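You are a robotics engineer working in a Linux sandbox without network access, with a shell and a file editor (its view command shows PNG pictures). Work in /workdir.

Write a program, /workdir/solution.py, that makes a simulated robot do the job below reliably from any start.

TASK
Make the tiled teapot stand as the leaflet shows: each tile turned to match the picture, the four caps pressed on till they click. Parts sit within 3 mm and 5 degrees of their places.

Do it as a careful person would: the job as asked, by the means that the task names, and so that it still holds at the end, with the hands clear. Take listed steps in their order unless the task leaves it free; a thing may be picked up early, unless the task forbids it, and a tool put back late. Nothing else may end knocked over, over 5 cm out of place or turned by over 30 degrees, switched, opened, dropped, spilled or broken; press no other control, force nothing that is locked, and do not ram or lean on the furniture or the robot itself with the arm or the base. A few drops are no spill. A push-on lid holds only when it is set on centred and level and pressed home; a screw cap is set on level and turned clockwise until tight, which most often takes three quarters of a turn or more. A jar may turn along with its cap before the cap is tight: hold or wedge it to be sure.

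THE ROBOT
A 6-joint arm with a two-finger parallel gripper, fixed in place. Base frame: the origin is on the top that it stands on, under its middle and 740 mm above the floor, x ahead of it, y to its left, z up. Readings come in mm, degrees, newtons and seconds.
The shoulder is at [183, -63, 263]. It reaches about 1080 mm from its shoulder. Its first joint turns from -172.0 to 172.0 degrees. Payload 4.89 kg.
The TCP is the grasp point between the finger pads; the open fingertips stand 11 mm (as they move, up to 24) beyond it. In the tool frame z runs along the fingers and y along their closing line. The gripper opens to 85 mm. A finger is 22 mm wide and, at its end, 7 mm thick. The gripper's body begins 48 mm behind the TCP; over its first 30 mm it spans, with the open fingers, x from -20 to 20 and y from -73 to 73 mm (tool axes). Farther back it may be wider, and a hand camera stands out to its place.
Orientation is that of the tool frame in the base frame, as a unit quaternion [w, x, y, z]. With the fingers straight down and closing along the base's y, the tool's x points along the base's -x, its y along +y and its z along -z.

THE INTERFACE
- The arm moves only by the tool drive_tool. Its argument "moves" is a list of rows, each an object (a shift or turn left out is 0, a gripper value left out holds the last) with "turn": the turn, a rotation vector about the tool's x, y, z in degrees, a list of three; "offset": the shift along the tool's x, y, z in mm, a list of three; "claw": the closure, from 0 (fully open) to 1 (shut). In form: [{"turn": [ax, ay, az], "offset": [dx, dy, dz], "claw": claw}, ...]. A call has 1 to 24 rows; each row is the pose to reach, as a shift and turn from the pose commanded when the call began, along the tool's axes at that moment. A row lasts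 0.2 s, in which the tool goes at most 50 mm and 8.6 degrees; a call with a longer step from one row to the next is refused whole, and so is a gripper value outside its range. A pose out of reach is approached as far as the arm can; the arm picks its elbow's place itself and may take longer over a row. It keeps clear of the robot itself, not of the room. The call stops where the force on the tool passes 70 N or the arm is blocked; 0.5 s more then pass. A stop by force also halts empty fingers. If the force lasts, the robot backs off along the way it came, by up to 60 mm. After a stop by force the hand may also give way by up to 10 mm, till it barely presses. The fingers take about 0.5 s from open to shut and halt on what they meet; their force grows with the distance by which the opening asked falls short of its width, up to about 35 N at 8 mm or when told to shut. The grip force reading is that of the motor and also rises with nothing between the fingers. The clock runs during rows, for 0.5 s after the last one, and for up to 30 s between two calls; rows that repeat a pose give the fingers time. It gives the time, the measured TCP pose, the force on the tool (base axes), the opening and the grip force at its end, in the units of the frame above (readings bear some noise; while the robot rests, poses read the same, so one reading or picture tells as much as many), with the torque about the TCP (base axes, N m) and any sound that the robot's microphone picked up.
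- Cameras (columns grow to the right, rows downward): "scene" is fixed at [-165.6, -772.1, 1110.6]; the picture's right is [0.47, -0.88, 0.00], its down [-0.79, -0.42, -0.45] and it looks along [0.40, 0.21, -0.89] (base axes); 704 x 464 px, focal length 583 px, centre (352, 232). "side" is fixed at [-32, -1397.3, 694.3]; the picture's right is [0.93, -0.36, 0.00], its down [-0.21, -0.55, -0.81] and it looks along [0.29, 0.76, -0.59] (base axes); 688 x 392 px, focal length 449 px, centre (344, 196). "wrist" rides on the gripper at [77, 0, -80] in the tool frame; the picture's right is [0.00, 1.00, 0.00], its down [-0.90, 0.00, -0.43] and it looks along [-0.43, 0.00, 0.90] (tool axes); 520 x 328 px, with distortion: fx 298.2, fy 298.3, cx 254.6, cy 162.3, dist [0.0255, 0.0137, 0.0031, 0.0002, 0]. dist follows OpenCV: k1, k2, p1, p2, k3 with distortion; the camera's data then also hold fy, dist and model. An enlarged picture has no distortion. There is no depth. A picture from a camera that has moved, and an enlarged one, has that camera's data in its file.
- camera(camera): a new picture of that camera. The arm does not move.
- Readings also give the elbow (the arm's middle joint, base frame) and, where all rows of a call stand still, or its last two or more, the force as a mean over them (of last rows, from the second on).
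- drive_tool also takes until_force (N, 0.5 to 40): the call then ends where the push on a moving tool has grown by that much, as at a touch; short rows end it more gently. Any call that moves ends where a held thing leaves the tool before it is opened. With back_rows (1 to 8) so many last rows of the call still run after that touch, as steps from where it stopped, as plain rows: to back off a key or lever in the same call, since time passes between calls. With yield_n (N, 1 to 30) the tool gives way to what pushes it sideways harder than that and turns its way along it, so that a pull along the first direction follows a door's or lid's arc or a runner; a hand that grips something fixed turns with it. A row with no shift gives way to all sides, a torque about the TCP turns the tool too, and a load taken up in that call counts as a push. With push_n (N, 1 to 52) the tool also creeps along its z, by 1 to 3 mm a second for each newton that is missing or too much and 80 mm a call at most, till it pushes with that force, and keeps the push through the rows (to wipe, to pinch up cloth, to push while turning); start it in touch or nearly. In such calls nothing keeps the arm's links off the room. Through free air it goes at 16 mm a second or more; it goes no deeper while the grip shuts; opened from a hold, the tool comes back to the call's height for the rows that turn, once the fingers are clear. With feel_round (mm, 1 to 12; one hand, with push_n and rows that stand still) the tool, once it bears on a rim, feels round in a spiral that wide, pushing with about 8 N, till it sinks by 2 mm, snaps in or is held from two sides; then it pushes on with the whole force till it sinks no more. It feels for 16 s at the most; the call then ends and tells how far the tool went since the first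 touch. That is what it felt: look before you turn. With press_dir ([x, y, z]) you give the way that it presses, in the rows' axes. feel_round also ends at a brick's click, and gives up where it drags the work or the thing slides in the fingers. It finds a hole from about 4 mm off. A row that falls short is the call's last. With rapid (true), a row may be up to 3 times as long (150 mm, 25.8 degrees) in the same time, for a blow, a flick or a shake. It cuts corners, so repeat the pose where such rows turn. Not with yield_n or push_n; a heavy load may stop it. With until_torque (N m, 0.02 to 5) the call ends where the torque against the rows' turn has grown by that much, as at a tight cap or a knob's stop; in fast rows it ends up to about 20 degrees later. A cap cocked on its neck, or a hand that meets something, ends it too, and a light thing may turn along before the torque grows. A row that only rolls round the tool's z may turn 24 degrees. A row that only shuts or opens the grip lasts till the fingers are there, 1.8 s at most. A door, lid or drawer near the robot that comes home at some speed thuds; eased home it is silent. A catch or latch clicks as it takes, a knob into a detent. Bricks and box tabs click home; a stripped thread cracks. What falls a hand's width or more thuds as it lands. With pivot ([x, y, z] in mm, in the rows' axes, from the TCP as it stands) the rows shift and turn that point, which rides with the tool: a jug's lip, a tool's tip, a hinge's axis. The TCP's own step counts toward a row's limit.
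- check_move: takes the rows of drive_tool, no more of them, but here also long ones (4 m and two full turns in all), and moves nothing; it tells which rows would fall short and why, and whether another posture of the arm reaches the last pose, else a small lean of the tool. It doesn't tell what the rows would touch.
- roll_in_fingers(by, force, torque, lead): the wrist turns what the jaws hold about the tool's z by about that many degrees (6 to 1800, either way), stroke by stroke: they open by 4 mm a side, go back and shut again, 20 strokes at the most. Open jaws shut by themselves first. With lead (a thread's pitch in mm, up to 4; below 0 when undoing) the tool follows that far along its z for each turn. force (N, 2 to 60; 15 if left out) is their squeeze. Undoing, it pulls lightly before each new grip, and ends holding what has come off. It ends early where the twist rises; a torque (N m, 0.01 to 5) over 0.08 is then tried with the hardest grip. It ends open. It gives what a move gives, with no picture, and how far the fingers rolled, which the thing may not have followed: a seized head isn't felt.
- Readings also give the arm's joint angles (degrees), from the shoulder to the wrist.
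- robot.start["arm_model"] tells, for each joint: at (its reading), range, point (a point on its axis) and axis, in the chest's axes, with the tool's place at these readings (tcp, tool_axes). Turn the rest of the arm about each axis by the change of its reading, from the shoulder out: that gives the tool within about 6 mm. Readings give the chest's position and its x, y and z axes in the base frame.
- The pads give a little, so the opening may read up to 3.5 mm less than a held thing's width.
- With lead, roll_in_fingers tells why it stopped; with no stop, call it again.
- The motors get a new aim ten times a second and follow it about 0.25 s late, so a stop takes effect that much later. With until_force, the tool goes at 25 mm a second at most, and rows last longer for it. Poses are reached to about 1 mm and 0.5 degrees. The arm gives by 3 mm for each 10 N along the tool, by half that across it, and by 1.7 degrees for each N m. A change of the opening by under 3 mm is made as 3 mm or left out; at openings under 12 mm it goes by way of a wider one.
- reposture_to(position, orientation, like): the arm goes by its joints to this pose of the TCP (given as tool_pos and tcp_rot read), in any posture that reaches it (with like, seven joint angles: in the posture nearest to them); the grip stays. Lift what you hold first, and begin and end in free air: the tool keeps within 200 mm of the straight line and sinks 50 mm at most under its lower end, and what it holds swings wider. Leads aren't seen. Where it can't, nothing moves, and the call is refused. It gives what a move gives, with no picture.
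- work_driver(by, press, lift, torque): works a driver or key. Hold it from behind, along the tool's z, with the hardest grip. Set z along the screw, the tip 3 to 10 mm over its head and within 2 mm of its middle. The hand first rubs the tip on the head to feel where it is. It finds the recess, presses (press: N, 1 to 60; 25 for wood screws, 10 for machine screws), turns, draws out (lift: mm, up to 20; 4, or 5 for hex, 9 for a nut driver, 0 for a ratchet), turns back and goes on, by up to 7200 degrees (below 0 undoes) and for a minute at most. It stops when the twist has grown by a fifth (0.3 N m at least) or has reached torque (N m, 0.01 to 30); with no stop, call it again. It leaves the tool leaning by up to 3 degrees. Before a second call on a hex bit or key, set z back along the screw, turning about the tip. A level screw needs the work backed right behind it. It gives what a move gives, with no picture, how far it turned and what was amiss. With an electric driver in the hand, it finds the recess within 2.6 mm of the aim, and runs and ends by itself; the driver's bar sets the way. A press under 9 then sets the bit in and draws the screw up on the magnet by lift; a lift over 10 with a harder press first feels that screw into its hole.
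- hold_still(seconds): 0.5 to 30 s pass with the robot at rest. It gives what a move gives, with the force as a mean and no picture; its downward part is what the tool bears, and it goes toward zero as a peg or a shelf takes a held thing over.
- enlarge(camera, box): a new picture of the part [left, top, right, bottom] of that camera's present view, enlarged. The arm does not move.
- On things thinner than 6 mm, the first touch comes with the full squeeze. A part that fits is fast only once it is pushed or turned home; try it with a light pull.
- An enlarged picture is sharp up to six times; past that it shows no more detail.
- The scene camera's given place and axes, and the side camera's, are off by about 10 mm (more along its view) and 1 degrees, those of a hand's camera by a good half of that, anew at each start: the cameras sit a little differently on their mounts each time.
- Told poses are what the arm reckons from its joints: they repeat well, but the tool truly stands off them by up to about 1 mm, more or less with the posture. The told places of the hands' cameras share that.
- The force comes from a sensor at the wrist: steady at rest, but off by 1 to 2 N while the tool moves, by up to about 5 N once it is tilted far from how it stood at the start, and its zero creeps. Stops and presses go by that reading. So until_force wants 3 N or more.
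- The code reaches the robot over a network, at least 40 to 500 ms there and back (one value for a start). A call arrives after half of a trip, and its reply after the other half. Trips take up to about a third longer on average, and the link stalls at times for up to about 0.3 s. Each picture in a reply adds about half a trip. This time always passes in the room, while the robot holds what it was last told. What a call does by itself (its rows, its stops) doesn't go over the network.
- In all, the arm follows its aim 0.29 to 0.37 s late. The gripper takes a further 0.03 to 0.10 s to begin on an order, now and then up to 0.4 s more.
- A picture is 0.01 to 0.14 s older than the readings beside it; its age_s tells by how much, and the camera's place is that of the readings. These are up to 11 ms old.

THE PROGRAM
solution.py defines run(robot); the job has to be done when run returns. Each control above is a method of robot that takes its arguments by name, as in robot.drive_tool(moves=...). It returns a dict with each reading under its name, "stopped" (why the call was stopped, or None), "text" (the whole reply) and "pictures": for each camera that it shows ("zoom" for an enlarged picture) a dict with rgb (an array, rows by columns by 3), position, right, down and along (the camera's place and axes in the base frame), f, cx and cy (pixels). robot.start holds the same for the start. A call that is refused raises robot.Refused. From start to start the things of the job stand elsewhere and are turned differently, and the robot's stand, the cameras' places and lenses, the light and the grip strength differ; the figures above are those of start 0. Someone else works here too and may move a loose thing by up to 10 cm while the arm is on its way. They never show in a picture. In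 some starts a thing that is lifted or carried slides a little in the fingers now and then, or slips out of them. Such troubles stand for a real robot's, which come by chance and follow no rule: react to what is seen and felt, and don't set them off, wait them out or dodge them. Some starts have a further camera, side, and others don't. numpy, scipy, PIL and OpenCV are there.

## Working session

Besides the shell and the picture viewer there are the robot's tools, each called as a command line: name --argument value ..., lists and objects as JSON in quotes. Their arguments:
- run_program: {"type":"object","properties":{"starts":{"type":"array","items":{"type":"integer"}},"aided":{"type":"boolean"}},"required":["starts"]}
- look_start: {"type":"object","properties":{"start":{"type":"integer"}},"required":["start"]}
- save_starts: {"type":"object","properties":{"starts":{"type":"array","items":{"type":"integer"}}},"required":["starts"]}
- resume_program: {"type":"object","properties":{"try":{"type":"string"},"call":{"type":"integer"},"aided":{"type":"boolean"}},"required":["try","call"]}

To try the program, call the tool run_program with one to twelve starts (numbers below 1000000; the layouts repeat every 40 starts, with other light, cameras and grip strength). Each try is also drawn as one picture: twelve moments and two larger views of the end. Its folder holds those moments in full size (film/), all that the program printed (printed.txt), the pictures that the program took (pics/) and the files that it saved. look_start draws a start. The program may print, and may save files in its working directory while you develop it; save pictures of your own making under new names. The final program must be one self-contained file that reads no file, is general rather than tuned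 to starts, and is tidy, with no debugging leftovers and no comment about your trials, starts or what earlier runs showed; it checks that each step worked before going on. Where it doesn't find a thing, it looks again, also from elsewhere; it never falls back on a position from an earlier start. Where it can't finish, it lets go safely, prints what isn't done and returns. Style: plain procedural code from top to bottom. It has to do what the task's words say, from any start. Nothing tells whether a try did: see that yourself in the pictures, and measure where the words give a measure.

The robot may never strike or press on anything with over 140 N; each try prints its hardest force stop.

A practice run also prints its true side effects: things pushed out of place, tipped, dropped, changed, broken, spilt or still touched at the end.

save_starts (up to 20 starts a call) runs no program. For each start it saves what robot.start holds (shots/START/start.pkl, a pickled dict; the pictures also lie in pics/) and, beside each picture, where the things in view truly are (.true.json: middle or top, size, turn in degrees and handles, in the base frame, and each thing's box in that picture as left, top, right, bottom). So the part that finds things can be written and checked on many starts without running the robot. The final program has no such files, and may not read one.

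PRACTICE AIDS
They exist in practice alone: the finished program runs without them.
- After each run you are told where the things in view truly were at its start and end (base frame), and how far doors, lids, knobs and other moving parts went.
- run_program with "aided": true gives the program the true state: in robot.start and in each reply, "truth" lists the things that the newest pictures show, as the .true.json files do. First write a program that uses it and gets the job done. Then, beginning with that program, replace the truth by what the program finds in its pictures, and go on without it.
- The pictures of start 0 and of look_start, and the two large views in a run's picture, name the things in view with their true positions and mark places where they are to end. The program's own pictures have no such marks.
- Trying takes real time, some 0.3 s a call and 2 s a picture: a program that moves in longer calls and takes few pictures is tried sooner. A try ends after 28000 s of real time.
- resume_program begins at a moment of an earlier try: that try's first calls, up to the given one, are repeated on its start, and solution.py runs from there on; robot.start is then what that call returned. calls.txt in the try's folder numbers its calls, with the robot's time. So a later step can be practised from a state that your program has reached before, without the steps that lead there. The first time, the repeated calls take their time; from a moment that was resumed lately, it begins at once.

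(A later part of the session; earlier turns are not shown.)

View /workdir/tmp/a.png

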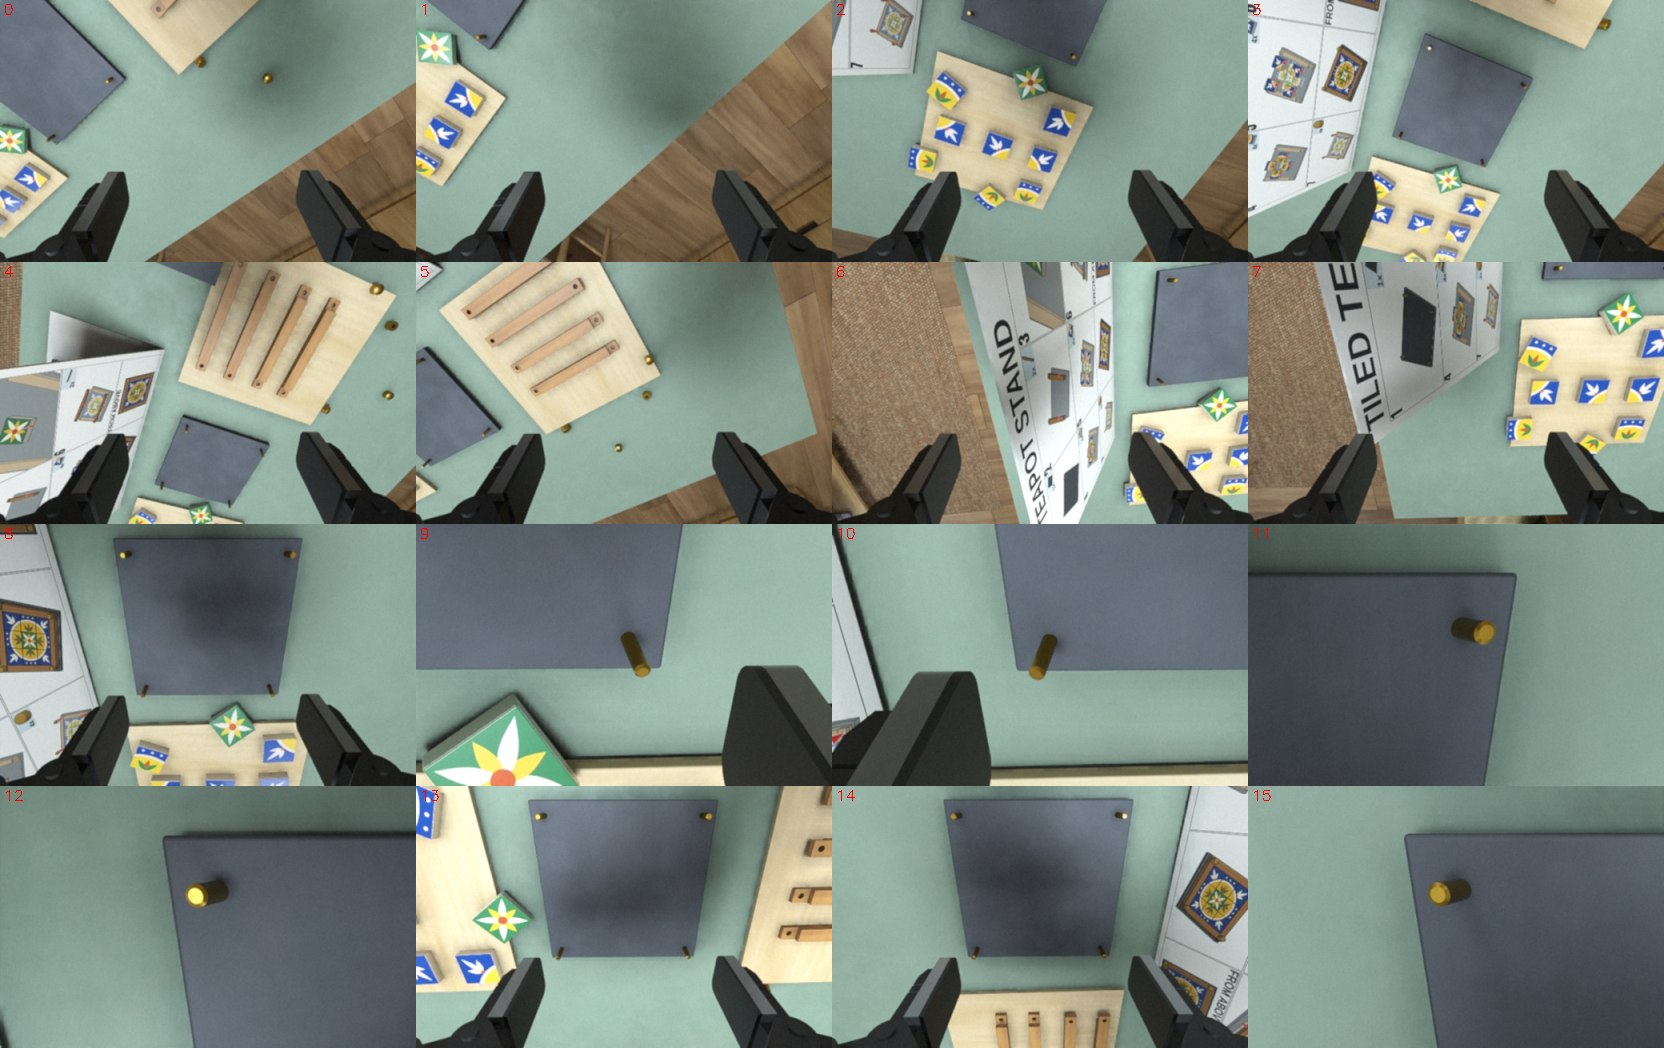

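run_program --starts '[1,5,9,11,15,17,19,46]' --aided true

```text
start 1: the program ran to its end; ended at 48 s after 55 calls; force stops 0; side effects: none; picture: runs/008_start1/film.png
truly, at the start (base frame, mm): slate base middle [347.0, -564.0, 18.0], turned -105.0 degrees; flower tile middle [296.0, -376.0, 16.0], turned 95.0 degrees; border tile middle [220.0, -174.0, 16.0], turned -2.0 degrees; corner tile middle [461.0, -243.0, 13.0], turned 117.0 degrees; border tile middle [313.0, -222.0, 16.0], turned -107.0 degrees; corner tile middle [220.0, -260.0, 16.0], turned 2.0 degrees; border tile middle [395.0, -377.0, 16.0], turned -11.0 degrees; corner tile middle [299.0, -290.0, 16.0], turned 4.0 degrees; border tile middle [421.0, -125.0, 15.0], turned -121.0 degrees; corner tile middle [220.0, -346.0, 16.0], turned -178.0 degrees; frame rail middle [273.0, -858.0, 16.0], turned -85.0 degrees; frame rail middle [341.0, -807.0, 16.0], turned 98.0 degrees; frame rail middle [382.0, -850.0, 16.0], turned -85.0 degrees; frame rail middle [434.0, -846.0, 16.0], turned -85.0 degrees; corner cap middle [185.0, -768.0, 15.0], turned -153.0 degrees; corner cap middle [191.0, -908.0, 15.0], turned 123.0 degrees
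truly, at the end (base frame, mm): slate base middle [347.0, -564.0, 18.0], turned -105.0 degrees; flower tile middle [296.0, -376.0, 16.0], turned 95.0 degrees; border tile middle [220.0, -174.0, 16.0], turned -2.0 degrees; corner tile middle [461.0, -243.0, 13.0], turned 117.0 degrees; border tile middle [313.0, -222.0, 16.0], turned -107.0 degrees; corner tile middle [220.0, -260.0, 16.0], turned 2.0 degrees; border tile middle [395.0, -377.0, 16.0], turned -11.0 degrees; corner tile middle [299.0, -290.0, 16.0], turned 4.0 degrees; border tile middle [421.0, -125.0, 15.0], turned -121.0 degrees; corner tile middle [220.0, -346.0, 16.0], turned -178.0 degrees; frame rail middle [273.0, -858.0, 16.0], turned -85.0 degrees; frame rail middle [341.0, -807.0, 16.0], turned 98.0 degrees; frame rail middle [382.0, -850.0, 16.0], turned -85.0 degrees; frame rail middle [434.0, -846.0, 16.0], turned -85.0 degrees; corner cap middle [185.0, -768.0, 15.0], turned -153.0 degrees; corner cap middle [191.0, -908.0, 15.0], turned 123.0 degrees

start 5: the program ran to its end; ended at 51 s after 53 calls; force stops 0; side effects: none; picture: runs/008_start5/film.png
truly, at the start (base frame, mm): slate base middle [412.0, 89.0, 18.0], turned -38.0 degrees; flower tile middle [266.0, 219.0, 16.0], turned 17.0 degrees; border tile middle [66.0, 245.0, 16.0], turned 43.0 degrees; corner tile middle [258.0, 325.0, 16.0], turned -119.0 degrees; border tile middle [91.0, 344.0, 13.0], turned 131.0 degrees; corner tile middle [127.0, 184.0, 16.0], turned 47.0 degrees; border tile middle [367.0, 265.0, 16.0], turned -136.0 degrees; corner tile middle [156.0, 305.0, 16.0], turned -82.0 degrees; border tile middle [194.0, 372.0, 16.0], turned -43.0 degrees; corner tile middle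 [188.0, 123.0, 16.0], turned -133.0 degrees; frame rail middle [572.0, -199.0, 16.0], turned -44.0 degrees; frame rail middle [609.0, -162.0, 16.0], turned -44.0 degrees; frame rail middle [648.0, -121.0, 16.0], turned -44.0 degrees; frame rail middle [685.0, -84.0, 16.0], turned -44.0 degrees; corner cap middle [453.0, -152.0, 15.0], turned 81.0 degrees; corner cap middle [425.0, -287.0, 6.0], turned 130.0 degrees
truly, at the end (base frame, mm): slate base middle [412.0, 89.0, 18.0], turned -38.0 degrees; flower tile middle [266.0, 219.0, 16.0], turned 17.0 degrees; corner tile middle [258.0, 325.0, 16.0], turned -119.0 degrees; border tile middle [91.0, 344.0, 13.0], turned 131.0 degrees; corner tile middle [127.0, 184.0, 16.0], turned 47.0 degrees; border tile middle [367.0, 265.0, 16.0], turned -136.0 degrees; corner tile middle [156.0, 305.0, 16.0], turned -82.0 degrees; border tile middle [194.0, 372.0, 16.0], turned -43.0 degrees; corner tile middle [188.0, 123.0, 16.0], turned -133.0 degrees; frame rail middle [572.0, -199.0, 16.0], turned -44.0 degrees; frame rail middle [609.0, -162.0, 16.0], turned -44.0 degrees; frame rail middle [648.0, -121.0, 16.0], turned -44.0 degrees; frame rail middle [685.0, -84.0, 16.0], turned -44.0 degrees; corner cap middle [453.0, -152.0, 15.0], turned 81.0 degrees; corner cap middle [425.0, -287.0, 6.0], turned 130.0 degrees; corner cap middle [519.0, -398.0, 6.0], turned 112.0 degrees

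start 9: the program ran to its end; ended at 47 s after 47 calls; force stops 0; side effects: none; picture: runs/008_start9/film.png
truly, at the start (base frame, mm): slate base middle [296.0, -566.0, 18.0], turned -80.0 degrees; flower tile middle [314.0, -377.0, 16.0], turned 42.0 degrees; border tile middle [220.0, -174.0, 16.0], turned -2.0 degrees; corner tile middle [400.0, -260.0, 16.0], turned -92.0 degrees; border tile middle [310.0, -174.0, 16.0], turned -86.0 degrees; corner tile middle [220.0, -260.0, 16.0], turned 2.0 degrees; border tile middle [455.0, -326.0, 14.0], turned 80.0 degrees; corner tile middle [312.0, -287.0, 16.0], turned -83.0 degrees; border tile middle [380.0, -190.0, 16.0], turned 118.0 degrees; corner tile middle [220.0, -346.0, 16.0], turned -178.0 degrees; frame rail middle [207.0, -699.0, 9.0], turned -179.0 degrees; frame rail middle [291.0, -838.0, 16.0], turned 61.0 degrees; frame rail middle [379.0, -846.0, 16.0], turned -91.0 degrees; frame rail middle [431.0, -846.0, 16.0], turned -91.0 degrees; corner cap middle [92.0, -778.0, 6.0], turned 95.0 degrees; corner cap middle [31.0, -891.0, 6.0], turned -105.0 degrees
truly, at the end (base frame, mm): slate base middle [296.0, -566.0, 18.0], turned -80.0 degrees; flower tile middle [314.0, -377.0, 16.0], turned 42.0 degrees; border tile middle [220.0, -174.0, 16.0], turned -2.0 degrees; corner tile middle [400.0, -260.0, 16.0], turned -92.0 degrees; border tile middle [310.0, -174.0, 16.0], turned -86.0 degrees; corner tile middle [220.0, -260.0, 16.0], turned 2.0 degrees; border tile middle [455.0, -326.0, 14.0], turned 80.0 degrees; corner tile middle [312.0, -287.0, 16.0], turned -83.0 degrees; border tile middle [380.0, -190.0, 16.0], turned 118.0 degrees; corner tile middle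 [220.0, -346.0, 16.0], turned -178.0 degrees; frame rail middle [207.0, -699.0, 9.0], turned -179.0 degrees; frame rail middle [291.0, -838.0, 16.0], turned 61.0 degrees; frame rail middle [379.0, -846.0, 16.0], turned -91.0 degrees; frame rail middle [431.0, -846.0, 16.0], turned -91.0 degrees; corner cap middle [92.0, -778.0, 6.0], turned 95.0 degrees; corner cap middle [31.0, -891.0, 6.0], turned -105.0 degrees

start 11: the program ran to its end; ended at 66 s after 61 calls; force stops 0; side effects: none; picture: runs/008_start11/film.png
truly, at the start (base frame, mm): slate base middle [406.0, 56.0, 18.0], turned -46.0 degrees; flower tile middle [316.0, 185.0, 15.0], turned -90.0 degrees; border tile middle [66.0, 245.0, 16.0], turned 43.0 degrees; corner tile middle [289.0, 360.0, 13.0], turned 123.0 degrees; border tile middle [98.0, 347.0, 14.0], turned 157.0 degrees; corner tile middle [127.0, 184.0, 16.0], turned 47.0 degrees; border tile middle [374.0, 240.0, 14.0], turned -151.0 degrees; corner tile middle [302.0, 277.0, 16.0], turned -38.0 degrees; border tile middle [174.0, 428.0, 13.0], turned 19.0 degrees; corner tile middle [233.0, 116.0, 16.0], turned -136.0 degrees; frame rail middle [566.0, -198.0, 16.0], turned -45.0 degrees; frame rail middle [603.0, -161.0, 16.0], turned -45.0 degrees; frame rail middle [643.0, -121.0, 16.0], turned -45.0 degrees; frame rail middle [680.0, -84.0, 16.0], turned -45.0 degrees; corner cap middle [366.0, -244.0, 6.0], turned 70.0 degrees; corner cap middle [408.0, -347.0, 6.0], turned 164.0 degrees
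truly, at the end (base frame, mm): slate base middle [406.0, 56.0, 18.0], turned -46.0 degrees; flower tile middle [316.0, 185.0, 15.0], turned -90.0 degrees; border tile middle [66.0, 245.0, 16.0], turned 43.0 degrees; corner tile middle [289.0, 360.0, 13.0], turned 123.0 degrees; border tile middle [98.0, 347.0, 14.0], turned 157.0 degrees; corner tile middle [127.0, 184.0, 16.0], turned 47.0 degrees; border tile middle [374.0, 240.0, 14.0], turned -151.0 degrees; corner tile middle [302.0, 277.0, 16.0], turned -38.0 degrees; border tile middle [174.0, 428.0, 13.0], turned 19.0 degrees; corner tile middle [233.0, 116.0, 16.0], turned -136.0 degrees; frame rail middle [566.0, -198.0, 16.0], turned -45.0 degrees; frame rail middle [603.0, -161.0, 16.0], turned -45.0 degrees; frame rail middle [643.0, -121.0, 16.0], turned -45.0 degrees; frame rail middle [680.0, -84.0, 16.0], turned -45.0 degrees; corner cap middle [366.0, -244.0, 6.0], turned 70.0 degrees; corner cap middle [408.0, -347.0, 6.0], turned 164.0 degrees

start 15: the program ran to its end; ended at 47 s after 48 calls; force stops 0; side effects: none; picture: runs/008_start15/film.png
truly, at the start (base frame, mm): slate base middle [531.0, -271.0, 18.0], turned -57.0 degrees; flower tile middle [379.0, 103.0, 16.0], turned 45.0 degrees; border tile middle [208.0, -38.0, 16.0], turned 43.0 degrees; corner tile middle [431.0, 55.0, 16.0], turned -50.0 degrees; border tile middle [427.0, -140.0, 13.0], turned -67.0 degrees; corner tile middle [269.0, -99.0, 16.0], turned 47.0 degrees; border tile middle [503.0, -61.0, 14.0], turned -162.0 degrees; corner tile middle [332.0, -35.0, 16.0], turned 133.0 degrees; border tile middle [304.0, 135.0, 13.0], turned -141.0 degrees; corner tile middle [328.0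, -227.0, 15.0], turned -142.0 degrees; frame rail middle [813.0, -564.0, 16.0], turned 138.0 degrees; frame rail middle [744.0, -444.0, 16.0], turned -45.0 degrees; frame rail middle [784.0, -403.0, 16.0], turned -45.0 degrees; frame rail middle [821.0, -367.0, 16.0], turned -45.0 degrees; corner cap middle [576.0, -448.0, 15.0], turned -7.0 degrees; corner cap middle [672.0, -603.0, 6.0], turned 35.0 degrees
truly, at the end (base frame, mm): slate base middle [531.0, -271.0, 18.0], turned -57.0 degrees; flower tile middle [379.0, 103.0, 16.0], turned 45.0 degrees; border tile middle [208.0, -38.0, 16.0], turned 43.0 degrees; corner tile middle [431.0, 55.0, 16.0], turned -50.0 degrees; border tile middle [427.0, -140.0, 13.0], turned -67.0 degrees; corner tile middle [269.0, -99.0, 16.0], turned 47.0 degrees; border tile middle [503.0, -61.0, 14.0], turned -162.0 degrees; corner tile middle [332.0, -35.0, 16.0], turned 133.0 degrees; border tile middle [304.0, 135.0, 13.0], turned -141.0 degrees; corner tile middle [328.0, -227.0, 15.0], turned -142.0 degrees; frame rail middle [813.0, -564.0, 16.0], turned 138.0 degrees; frame rail middle [744.0, -444.0, 16.0], turned -45.0 degrees; frame rail middle [784.0, -403.0, 16.0], turned -45.0 degrees; frame rail middle [821.0, -367.0, 16.0], turned -45.0 degrees; corner cap middle [576.0, -448.0, 15.0], turned -7.0 degrees; corner cap middle [672.0, -603.0, 6.0], turned 35.0 degrees

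start 17: the program ran to its end; ended at 49 s after 62 calls; force stops 0; side effects: none; picture: runs/008_start17/film.png
truly, at the start (base frame, mm): slate base middle [329.0, 74.0, 18.0], turned -50.0 degrees; flower tile middle [181.0, 257.0, 16.0], turned -42.0 degrees; border tile middle [-4.0, 315.0, 16.0], turned 43.0 degrees; corner tile middle [184.0, 382.0, 16.0], turned -47.0 degrees; border tile middle [24.0, 402.0, 16.0], turned -132.0 degrees; corner tile middle [57.0, 255.0, 16.0], turned 47.0 degrees; border tile middle [246.0, 297.0, 16.0], turned 41.0 degrees; corner tile middle [64.0, 347.0, 16.0], turned -143.0 degrees; border tile middle [98.0, 489.0, 14.0], turned 146.0 degrees; corner tile middle [120.0, 218.0, 16.0], turned -167.0 degrees; frame rail middle [505.0, -122.0, 16.0], turned -44.0 degrees; frame rail middle [541.0, -84.0, 16.0], turned -44.0 degrees; frame rail middle [580.0, -43.0, 16.0], turned -44.0 degrees; frame rail middle [616.0, -5.0, 16.0], turned -44.0 degrees; corner cap middle [373.0, -84.0, 15.0], turned -42.0 degrees; corner cap middle [522.0, -253.0, 15.0], turned -159.0 degrees
truly, at the end (base frame, mm): slate base middle [329.0, 74.0, 18.0], turned -50.0 degrees; flower tile middle [181.0, 257.0, 16.0], turned -42.0 degrees; border tile middle [-4.0, 315.0, 16.0], turned 43.0 degrees; corner tile middle [184.0, 382.0, 16.0], turned -47.0 degrees; border tile middle [24.0, 402.0, 16.0], turned -132.0 degrees; corner tile middle [57.0, 255.0, 16.0], turned 47.0 degrees; border tile middle [246.0, 297.0, 16.0], turned 41.0 degrees; corner tile middle [64.0, 347.0, 16.0], turned -143.0 degrees; border tile middle [98.0, 489.0, 14.0], turned 146.0 degrees; corner tile middle [120.0, 218.0,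 16.0], turned -167.0 degrees; frame rail middle [505.0, -122.0, 16.0], turned -44.0 degrees; frame rail middle [541.0, -84.0, 16.0], turned -44.0 degrees; frame rail middle [580.0, -43.0, 16.0], turned -44.0 degrees; frame rail middle [616.0, -5.0, 16.0], turned -44.0 degrees; corner cap middle [373.0, -84.0, 15.0], turned -42.0 degrees; corner cap middle [522.0, -253.0, 15.0], turned -159.0 degrees

start 19: the program ran to its end; ended at 49 s after 55 calls; force stops 0; side effects: none; picture: runs/008_start19/film.png
truly, at the start (base frame, mm): slate base middle [342.0, -571.0, 18.0], turned -103.0 degrees; flower tile middle [310.0, -346.0, 16.0], turned -87.0 degrees; border tile middle [220.0, -174.0, 16.0], turned -2.0 degrees; corner tile middle [456.0, -248.0, 14.0], turned -99.0 degrees; border tile middle [313.0, -161.0, 16.0], turned 96.0 degrees; corner tile middle [220.0, -260.0, 16.0], turned 2.0 degrees; border tile middle [403.0, -362.0, 16.0], turned -80.0 degrees; corner tile middle [349.0, -267.0, 16.0], turned 148.0 degrees; border tile middle [417.0, -138.0, 16.0], turned -102.0 degrees; corner tile middle [220.0, -346.0, 16.0], turned -178.0 degrees; frame rail middle [277.0, -878.0, 16.0], turned -89.0 degrees; frame rail middle [312.0, -840.0, 16.0], turned -90.0 degrees; frame rail middle [369.0, -840.0, 16.0], turned -90.0 degrees; frame rail middle [421.0, -840.0, 16.0], turned -90.0 degrees; corner cap middle [115.0, -778.0, 6.0], turned -98.0 degrees; corner cap middle [178.0, -966.0, 15.0], turned -89.0 degrees
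truly, at the end (base frame, mm): slate base middle [342.0, -571.0, 18.0], turned -103.0 degrees; flower tile middle [310.0, -346.0, 16.0], turned -87.0 degrees; border tile middle [220.0, -174.0, 16.0], turned -2.0 degrees; corner tile middle [456.0, -248.0, 14.0], turned -99.0 degrees; border tile middle [313.0, -161.0, 16.0], turned 96.0 degrees; corner tile middle [220.0, -260.0, 16.0], turned 2.0 degrees; border tile middle [403.0, -362.0, 16.0], turned -80.0 degrees; corner tile middle [349.0, -267.0, 16.0], turned 148.0 degrees; border tile middle [417.0, -138.0, 16.0], turned -102.0 degrees; corner tile middle [220.0, -346.0, 16.0], turned -178.0 degrees; frame rail middle [277.0, -878.0, 16.0], turned -89.0 degrees; frame rail middle [312.0, -840.0, 16.0], turned -90.0 degrees; frame rail middle [369.0, -840.0, 16.0], turned -90.0 degrees; frame rail middle [421.0, -840.0, 16.0], turned -90.0 degrees; corner cap middle [115.0, -778.0, 6.0], turned -98.0 degrees; corner cap middle [178.0, -966.0, 15.0], turned -89.0 degrees

start 46: the program ran to its end; ended at 78 s after 56 calls; force stops 0; side effects: none; picture: runs/008_start46/film.png
truly, at the start (base frame, mm): slate base middle [291.0, -573.0, 18.0], turned -90.0 degrees; flower tile middle [265.0, -398.0, 14.0], turned 54.0 degrees; border tile middle [170.0, -174.0, 16.0], turned -2.0 degrees; corner tile middle [350.0, -260.0, 16.0], turned -92.0 degrees; border tile middle [315.0, -185.0, 16.0], turned -174.0 degrees; corner tile middle [170.0, -260.0, 16.0], turned 2.0 degrees; border tile middle [364.0, -325.0, 16.0], turned -93.0 degrees; corner tile middle [265.0, -314.0, 16.0], turned 54.0 degrees; border tile middle [406.0, -179.0, 14.0], turned 126.0 degrees; corner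 tile middle [170.0, -346.0, 16.0], turned -178.0 degrees; frame rail middle [213.0, -854.0, 16.0], turned -89.0 degrees; frame rail middle [265.0, -853.0, 16.0], turned -89.0 degrees; frame rail middle [322.0, -852.0, 16.0], turned -89.0 degrees; frame rail middle [374.0, -852.0, 16.0], turned -89.0 degrees; corner cap middle [79.0, -748.0, 6.0], turned 149.0 degrees; corner cap middle [27.0, -810.0, 6.0], turned 101.0 degrees
truly, at the end (base frame, mm): slate base middle [291.0, -573.0, 18.0], turned -90.0 degrees; flower tile middle [265.0, -398.0, 14.0], turned 54.0 degrees; border tile middle [170.0, -174.0, 16.0], turned -2.0 degrees; corner tile middle [350.0, -260.0, 16.0], turned -92.0 degrees; border tile middle [315.0, -185.0, 16.0], turned -174.0 degrees; corner tile middle [170.0, -260.0, 16.0], turned 2.0 degrees; border tile middle [364.0, -325.0, 16.0], turned -93.0 degrees; corner tile middle [265.0, -314.0, 16.0], turned 54.0 degrees; border tile middle [406.0, -179.0, 14.0], turned 126.0 degrees; corner tile middle [170.0, -346.0, 16.0], turned -178.0 degrees; frame rail middle [213.0, -854.0, 16.0], turned -89.0 degrees; frame rail middle [265.0, -853.0, 16.0], turned -89.0 degrees; frame rail middle [322.0, -852.0, 16.0], turned -89.0 degrees; frame rail middle [374.0, -852.0, 16.0], turned -89.0 degrees; corner cap middle [79.0, -748.0, 6.0], turned 149.0 degrees; corner cap middle [27.0, -810.0, 6.0], turned 101.0 degrees
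```

```bash
cd /workdir && ls && cat src/1_motion.py
```

```text
ba.py
ba2.py
lib0.py
mont.py
pics
rect.py
runs
shotmont.py
shots
solution.py
src
start0
survey.py
t1.py
tilefit.py
tmp
"""Assembles the tiled teapot stand in the leaflet's order.

Lengths are in mm and angles in degrees. A pose is a 4 x 4 matrix, in the robot's
base frame unless it is said to be in another one.
"""
from functools import lru_cache
from itertools import product, takewhile
from types import SimpleNamespace

import cv2
import numpy as np
from scipy.ndimage import gaussian_filter1d
from scipy.optimize import least_squares
from scipy.spatial.transform import Rotation

OPEN = 85.0                # the gripper's widest opening
TRAVEL_Z = 85.0            # height of the TCP at which a held part clears the stand
SURVEY_Z = 330.0           # height of the TCP at which the hand clears the leaflet
BASE_TOP, PIN_TOP = 14.0, 36.5
PIN_AT, TILE_PITCH = 82.0, 48.0
LEAFLET_LEAN = 30.0

arm = SimpleNamespace()    # the robot, its last readings and its calibration
room = SimpleNamespace()   # what has been seen on the table


class Trouble(Exception):
    """A step did not work out."""


# ---------------------------------------------------------------- geometry

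def pose(x=0.0, y=0.0, z=0.0, rx=0.0, ry=0.0, rz=0.0):
    """The pose with this shift and this rotation vector."""
    T = np.eye(4)
    T[:3, :3] = cv2.Rodrigues(np.radians([float(rx), float(ry), float(rz)]))[0]
    T[:3, 3] = x, y, z
    return T


def numbers(T):
    """The shift and rotation vector of a pose."""
    return np.r_[T[:3, 3], Rotation.from_matrix(T[:3, :3]).as_rotvec(degrees=True)]


def inv(T):
    return np.linalg.inv(T)


def apply(T, points):
    return np.asarray(points, float) @ T[:3, :3].T + T[:3, 3]


def length(v):
    return np.linalg.norm(v, axis=-1)


def unit(v):
    return v / (length(v)[..., None] + 1e-12)


def wrap(angle, period=360.0):
    return (angle + period / 2) % period - period / 2


def bearing(v):
    return np.degrees(np.arctan2(v[1], v[0]))


def heading(T):
    """Where the x axis of a pose points, seen from above."""
    return bearing(T[:2, 0])


def tilt(T):
    """The angle between the z axis of a pose and straight up."""
    return np.degrees(np.arccos(np.clip(T[2, 2], -1, 1)))


def apart(A, B):
    """The distance between two poses, seen from above."""
    return length(A[:2, 3] - B[:2, 3])


def downward(x, y, z, yaw):
    """The tool pose with the fingers straight down and the camera towards yaw."""
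    return pose(x, y, z, rz=yaw) @ pose(rx=180)


def at_height(T, z):
    return pose(z=z - T[2, 3]) @ T


def box_corners(low, high):
    return np.array(list(product(*zip(low, high))), float)


def box_distance(points, low, high):
    """How far points lie outside a box; below zero inside it."""
    beyond = np.maximum(np.subtract(low, points), np.subtract(points, high))
    return length(np.maximum(beyond, 0)) + np.minimum(beyond.max(-1), 0)


# ---------------------------------------------------------------- the arm's shape

def tip_reach(width):
    """How far the fingertips stand beyond the TCP at this opening."""
    return np.sqrt(57.15 ** 2 - (width / 2 - 5.7) ** 2) - 32.95


def arm_frames(angles):
    """A point on each joint's axis, the axes and the tool pose at these joint angles."""
    model = arm.model
    T, points, axes = pose(*arm.chest), [], []
    for point, axis, turn in zip(model["point"], model["axis"], angles - model["at"]):
        points.append(apply(T, point))
        axes.append(T[:3, :3] @ axis)
        step = pose(0, 0, 0, *(axis * turn))
        step[:3, 3] = point - step[:3, :3] @ point
        T = T @ step
    tool = pose(*model["tcp"])
    tool[:3, :3] = model["tool_axes"].T
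    return np.array(points), np.array(axes), T @ tool


def solve_joints(T, angles):
    """Joint angles near the given ones that reach T, and the joints' places; or None."""
    for _ in range(12):
        points, axes, tool = arm_frames(angles)
        turn = cv2.Rodrigues(T[:3, :3] @ tool[:3, :3].T)[0].ravel()
        miss = np.r_[T[:3, 3] - tool[:3, 3], 200 * turn]
        if length(miss) < 1.0:
            low, high = arm.model["range"].T
            inside = (low == high) | ((angles > low + 2) & (angles < high - 2))
            return (angles, points) if inside.all() else None
        J = np.c_[np.cross(axes, tool[:3, 3] - points), 200 * axes].T
        step = np.degrees(J.T @ np.linalg.solve(J @ J.T + 4 * np.eye(6), miss))
        angles = angles + step * min(1, 20 / np.abs(step).max())
    return None


def obstacle_distance(points):
    """How far points are from the leaflet's stand and from the robot's pedestal."""
    distance = box_distance(points, (-165, -190, 55), (165, 105, 100))
    if room.leaflet is None:
        return distance
    x, y, z = apply(inv(room.leaflet), points).T
    lean = np.radians(LEAFLET_LEAN)
    ahead, up = z * np.sin(lean) - x * np.cos(lean), x * np.sin(lean) + z * np.cos(lean)
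    sheet = box_distance(np.c_[ahead, y, up], (-20, -213, 0), (0, 213, 305))
    prop = box_distance(np.c_[x, y, z], (100, -213, 0), (195, 213, 150))
    return np.minimum(distance, np.minimum(sheet, prop))


def hand_room(T, width):
    """The least gap between the hand, with its camera, and the obstacles."""
    side = width / 2
    balls = [(0, s * y, z, r) for s in (-1, 1) for y, z, r in
             ((side + 4, 12, 12), (side + 6, -10, 14), (side + 12, -35, 20), (52, -63, 24))]
    balls = np.array(balls + [(0, 0, -80, 38), (0, 0, -125, 42), (0, 0, -180, 50),
                              (0, 0, -242, 60), (82, 0, -91, 32)], float)
    return (obstacle_distance(apply(T, balls[:, :3])) - balls[:, 3]).min()


def follow(path, angles):
    """The joint angles at the end of a path that the arm can follow freely, or None."""
    for T in path:
        solved = solve_joints(T, angles)
        if solved is None:
            return None
        angles, points = solved
        elbow, wrist1, wrist2 = points[3:6]
        links = np.r_[np.linspace(elbow, wrist1, 7), np.linspace(wrist1, wrist2, 3)]
        if obstacle_distance(links).min() < 75 or links[:, 2].min() < 100:
            return None
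    return angles


def posture_for(T):
    """Joint angles that reach T with the elbow up and the wrist over the tool, or None."""
    out = T[:2, 3] - arm.model["point"][0][:2]
    first = bearing(out) - np.degrees(np.arcsin(min(1, 134 / length(out))))
    upright = downward(*T[:3, 3], heading(T))
    guess = np.array([first, 25, 0, 105, 130, 90, wrap(first - heading(T) + 180)])
    return follow([upright] + line(upright, T, turn=15), guess)


# ---------------------------------------------------------------- moving

def line(A, B, step=45.0, turn=8.0):
    """Poses from A (left out) to B, at most one row apart."""
    move = numbers(inv(A) @ B)
    count = int(max(1, np.ceil(length(move[:3]) / step), np.ceil(length(move[3:]) / turn)))
    return [A @ pose(*(move * (k + 1) / count)) for k in range(count)]


def sweep(A, B, spin, curved, detour, timing):
    """Poses from A to B, straight or curved round the robot, while the hand spins."""
    hub = arm.model["point"][0][:2]
    a, b = complex(*(A[:2, 3] - hub)), complex(*(B[:2, 3] - hub))
    lean_a, lean_b = (numbers(inv(downward(*T[:3, 3], heading(T))) @ T) for T in (A, B))
    t = np.linspace(0, 1, 600)
    spot = a + (b - a) * t
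    if curved:
        spot = np.interp(t, (0, 1), np.abs([a, b])) * np.exp(1j * np.interp(t, (0, 1), np.angle([a, b])))
    place = np.c_[hub[0] + spot.real, hub[1] + spot.imag, np.interp(t, (0, 1), (A[2, 3], B[2, 3]))]
    place += np.outer(np.interp(t, (0, 0.25, 0.75, 1), (0, 1, 1, 0)), detour)
    turned = np.interp(t, timing, (0, 1))
    effort = np.maximum(length(np.diff(place, axis=0)) / 38,
                        np.diff(turned) * (abs(spin) + length(lean_b - lean_a)) / 7)
    effort = np.r_[0, np.cumsum(effort + 1e-6)]
    picks = np.searchsorted(effort, np.linspace(0, effort[-1], int(effort[-1]) + 2)[1:-1])
    return [downward(*place[k], heading(A) + spin * turned[k])
            @ pose(*(lean_a + (lean_b - lean_a) * turned[k])) for k in picks] + [B]


def rows_for(path):
    """The rows for a path, with turns that run on past half a circle."""
    rows, turn = [], np.zeros(3)
    for T in path:
        move = numbers(inv(arm.aim) @ T)
        other = move[3:] - 360 * unit(move[3:])
        turn = other if length(other - turn) < length(move[3:] - turn) else move[3:]
        rows.append({"offset": move[:3].tolist(), "turn": turn.tolist()})
    return rows


def robot_can_follow(path):
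    """Asks the robot whether it would get to the end of a path without meeting itself."""
    rows = list(takewhile(lambda row: length(row["turn"]) < 290, rows_for(path)))
    picks = np.unique(np.linspace(len(rows) - 1, 0, min(24, len(rows))).round().astype(int))
    reply = arm.robot.check_move(moves=[rows[k] for k in picks])
    log("check:", reply["text"][:200]) if "short by" in reply["text"] or not hasattr(arm, "told1") else None; arm.told1 = 1  # DEV
    return "short by" not in reply["text"]


def note(reply):
    """Keeps the readings of a reply."""
    w, x, y, z = reply["tcp_rot"]
    arm.tool = pose(*reply["tool_pos"], *Rotation.from_quat([x, y, z, w]).as_rotvec(degrees=True))
    arm.angles = np.array(reply["joint angles"], float)
    arm.width = reply["grip_width"]
    arm.force = np.array(reply["ft_force"], float)
    arm.reply = reply
    dev_note(reply)  # DEV


def drive(path, width=None, **options):
    """Runs the tool along a path. Returns False if it was stopped or fell short."""
    for first in range(0, len(path), 24):
        piece = path[first:first + 24]
        rows = rows_for(piece)
        if width is not None:
            rows[0]["claw"] = float(np.clip(1 - width / OPEN, 0, 1))
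        note(arm.robot.drive_tool(moves=rows, **options))
        if arm.reply["stopped"] or "out of reach" in arm.reply["text"]:
            arm.aim = arm.tool
            return False
        arm.aim = piece[-1]
    return True


def routes(A, B):
    """Paths from A to B that keep the hand off the obstacles, the simplest first."""
    spin = wrap(heading(B) - heading(A))
    back = -room.leaflet[:3, 0] if room.leaflet is not None else np.zeros(3)
    up = np.array([0, 0, 1.0])
    need = min(12, hand_room(A, arm.width) - 1, hand_room(B, arm.width) - 1)
    for detour, timing, curved, turn in product(
            (0 * up, 50 * back + 50 * up, 130 * up, 120 * back + 130 * up, 260 * up),
            ((0, 1), (0.3, 0.7), (0, 0.4), (0.6, 1)), (True, False),
            (spin, spin - np.copysign(360, spin))):
        path = sweep(A, B, turn, curved, detour, timing)
        if all(hand_room(T, arm.width) > need for T in path):
            yield path


def travel(T, width=None):
    """Takes the tool to T through free air. Returns False if there is no way."""
    if hand_room(T, max(arm.width, width or 0)) < 3 or posture_for(T) is None:
        return False
    start, end = (at_height(P, max(P[2, 3], TRAVEL_Z)) for P in (arm.aim, T))
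    rise = line(arm.aim, start) if start[2, 3] > arm.aim[2, 3] + 1 else []
    asked = 0
    for middle in routes(start, end):
        path = rise + middle + line(end, T, step=25)
        if follow(path, arm.angles) is None:
            continue
        if robot_can_follow(path):
            if drive(path + [T], width):
                return True
            if arm.reply["stopped"]:
                raise Trouble("the arm stopped on its way: " + arm.reply["stopped"])
            return False
        asked += 1
        if asked == 10:
            break
    return False
```

```bash
cd /workdir && cat src/dev.py src/collect.py mont.py shotmont.py survey.py
```

```text
import pickle, time, os
DEV = SimpleNamespace(shots=[], t0=time.time(), tag="", truth=None, file=None if os.environ.get("OFFLINE") else open("log.txt", "w"))
def log(*a):
    np.set_printoptions(precision=2, suppress=True, linewidth=200)
    print("[%4.0f|%3d]" % (getattr(arm, "reply", {}).get("time_s", 0), len(DEV.shots)), *[round(float(x), 2) if isinstance(x, (float, np.floating)) else x for x in a], file=DEV.file, flush=True)
def dev_note(reply):
    known = ("time_s", "tool_pos", "tcp_rot", "ft_force", "wrist_torque", "grip_width", "grasp_force", "joint angles", "elbow", "joints allow", "chest ")
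    extra = [l for l in reply["text"].split("\n") if not l.startswith(known) and "as much as was asked" not in l and "mean" not in l]
    if extra: log("   !!", " | ".join(extra)[:300])
def dev_shot(reply):
    p = dict(reply["pictures"]["zoom"]); p.pop("rgb"); p["jpg"] = cv2.imencode(".jpg", reply["pictures"]["zoom"]["rgb"][:, :, ::-1], [cv2.IMWRITE_JPEG_QUALITY, 95, cv2.IMWRITE_JPEG_SAMPLING_FACTOR, cv2.IMWRITE_JPEG_SAMPLING_FACTOR_444])[1]
    p.update(T=arm.tool, aim=arm.aim, width=arm.width, tag=DEV.tag, truth=reply.get("truth"), fix=getattr(arm, "camera_fix", None), gains=getattr(room, "gains", None)); DEV.shots.append(p)
def dev_save():
    pickle.dump(DEV.shots, open("shots.pkl", "wb"))
def run(robot):
    arm.robot = robot; start = robot.start
    arm.model = {k: np.array(v, float) for k, v in start["arm_model"].items()}; arm.chest = start["chest position"]
    note(start); arm.aim = arm.tool; room.leaflet = None
    X = pose(76, 0, -78); X[:3, :3] = np.array([[0, 1, 0], [-.903, 0, -.43], [-.43, 0, .903]]).T
    def shot(tag, at=None, zoom=1):
        box = [0, 0, 520, 328]; DEV.tag = tag
        if at is not None:
            p = inv(arm.aim @ X) @ np.r_[at[:3], 1]; u = 254.6 + 298.2 * p[0] / p[2]; v = 162.3 + 298.2 * p[1] / p[2]
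            w, h = 260 / zoom, 164 / zoom; u = np.clip(u, w, 520 - w); v = np.clip(v, h, 328 - h)
            box = [int(u - w), int(v - h), int(u + w), int(v + h)]
        dev_shot(robot.enlarge(camera="wrist", box=box))
    sc = start["pictures"]["scene"]; mid = (sc["position"] - sc["along"] * sc["position"][2] / sc["along"][2])[:2]
    views = []
    for radius, stepdeg in ((300, 40), (520, 28), (720, 22)):
        a0 = bearing(mid - [60, 0])
        ring = []
        for az in a0 + stepdeg * np.arange(-4, 5):
            d = np.array([np.cos(np.radians(az)), np.sin(np.radians(az))])
            if length([60, 0] + d * (radius + 70) - mid) < 480: ring.append(downward(*([60, 0] + d * radius), SURVEY_Z, az + 180))
        views += ring
    while views:
        T = min(views, key=lambda T: apart(T, arm.aim)); views = [v for v in views if v is not T]
        if travel(T): shot("survey")
        else: log("no way", T[:3, 3])
    tr = start["truth"]; b = tr[0]; x, y = b["centre"][:2]
    for k in range(4):
        T = downward(x, y, 200, b["yaw"] + 90 * k) @ pose(20)
        if travel(T):
            shot("base")
            if k % 2 == 0:
                for sx, sy in product((-80, 80), repeat=2): shot("basez", apply(pose(x, y, rz=b["yaw"]), [sx, sy, 20]), 3.5)
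    dev_save()
import sys,cv2,numpy as np
def mont(files,out,cols=2,scale=1.0,labels=None):
    ims=[cv2.imread(f) if isinstance(f,str) else f for f in files]
    ims=[cv2.resize(i,None,fx=scale,fy=scale,interpolation=cv2.INTER_AREA if scale<1 else cv2.INTER_CUBIC) for i in ims]
    h=max(i.shape[0] for i in ims);w=max(i.shape[1] for i in ims)
    rows=(len(ims)+cols-1)//cols
    M=np.zeros((rows*h,cols*w,3),np.uint8)
    for k,i in enumerate(ims):
        if i.ndim==2: i=cv2.cvtColor(i,cv2.COLOR_GRAY2BGR)
        M[k//cols*h:k//cols*h+i.shape[0],k%cols*w:k%cols*w+i.shape[1]]=i
        if labels: cv2.putText(M,str(labels[k]),(k%cols*w+3,k//cols*h+14),0,0.5,(0,0,255),1)
    cv2.imwrite(out,M)
if __name__=='__main__':
    mont(sys.argv[4:],sys.argv[1],int(sys.argv[2]),float(sys.argv[3]),[f[-24:] for f in sys.argv[4:]])
import pickle,sys,cv2,glob
from mont import mont
S=pickle.load(open(glob.glob('runs/'+sys.argv[1]+'*/shots.pkl')[0],'rb')); n=len(S); idx=[i for i in eval(sys.argv[2]) if i<n]
mont([cv2.imdecode(S[i]['jpg'],1) for i in idx],'tmp/a.png',int(sys.argv[3]),float(sys.argv[4]),list(idx))
import json,glob,pickle,numpy as np
def things(s):
    out=[]
    for f in glob.glob(f'shots/{s}/pics/*.true.json'):
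        for t in json.load(open(f))['things']:
            if not any(t['name']==o['name'] and t['centre']==o['centre'] for o in out): out.append(t)
    return out
if __name__=='__main__':
  for s in range(20):
    d=pickle.load(open(f'shots/{s}/start.pkl','rb'))
    T=things(s)
    print(s,'tool',d['tool_pos'],'J',[round(j) for j in d['joint angles']],list(d['pictures']), [p['rgb'].shape[:2] for p in d['pictures'].values()],d['pictures']['wrist']['f'])
    from collections import Counter
    print('   ',dict(Counter(t['name'].split()[-1] for t in T)),[(t['centre'],t['yaw'],t['size']) for t in T if 'base' in t['name']])
    print('   ',[(t['name'],[int(c) for c in t['centre']],t['tilt']) for t in T if t['tilt'] not in(0,) and not (t['tilt']==180 and 'rail' in t['name'])], set(tuple(t['size']) for t in T if 'base' not in t['name']),[t['tilt'] for t in T if 'rail' in t['name']])
```

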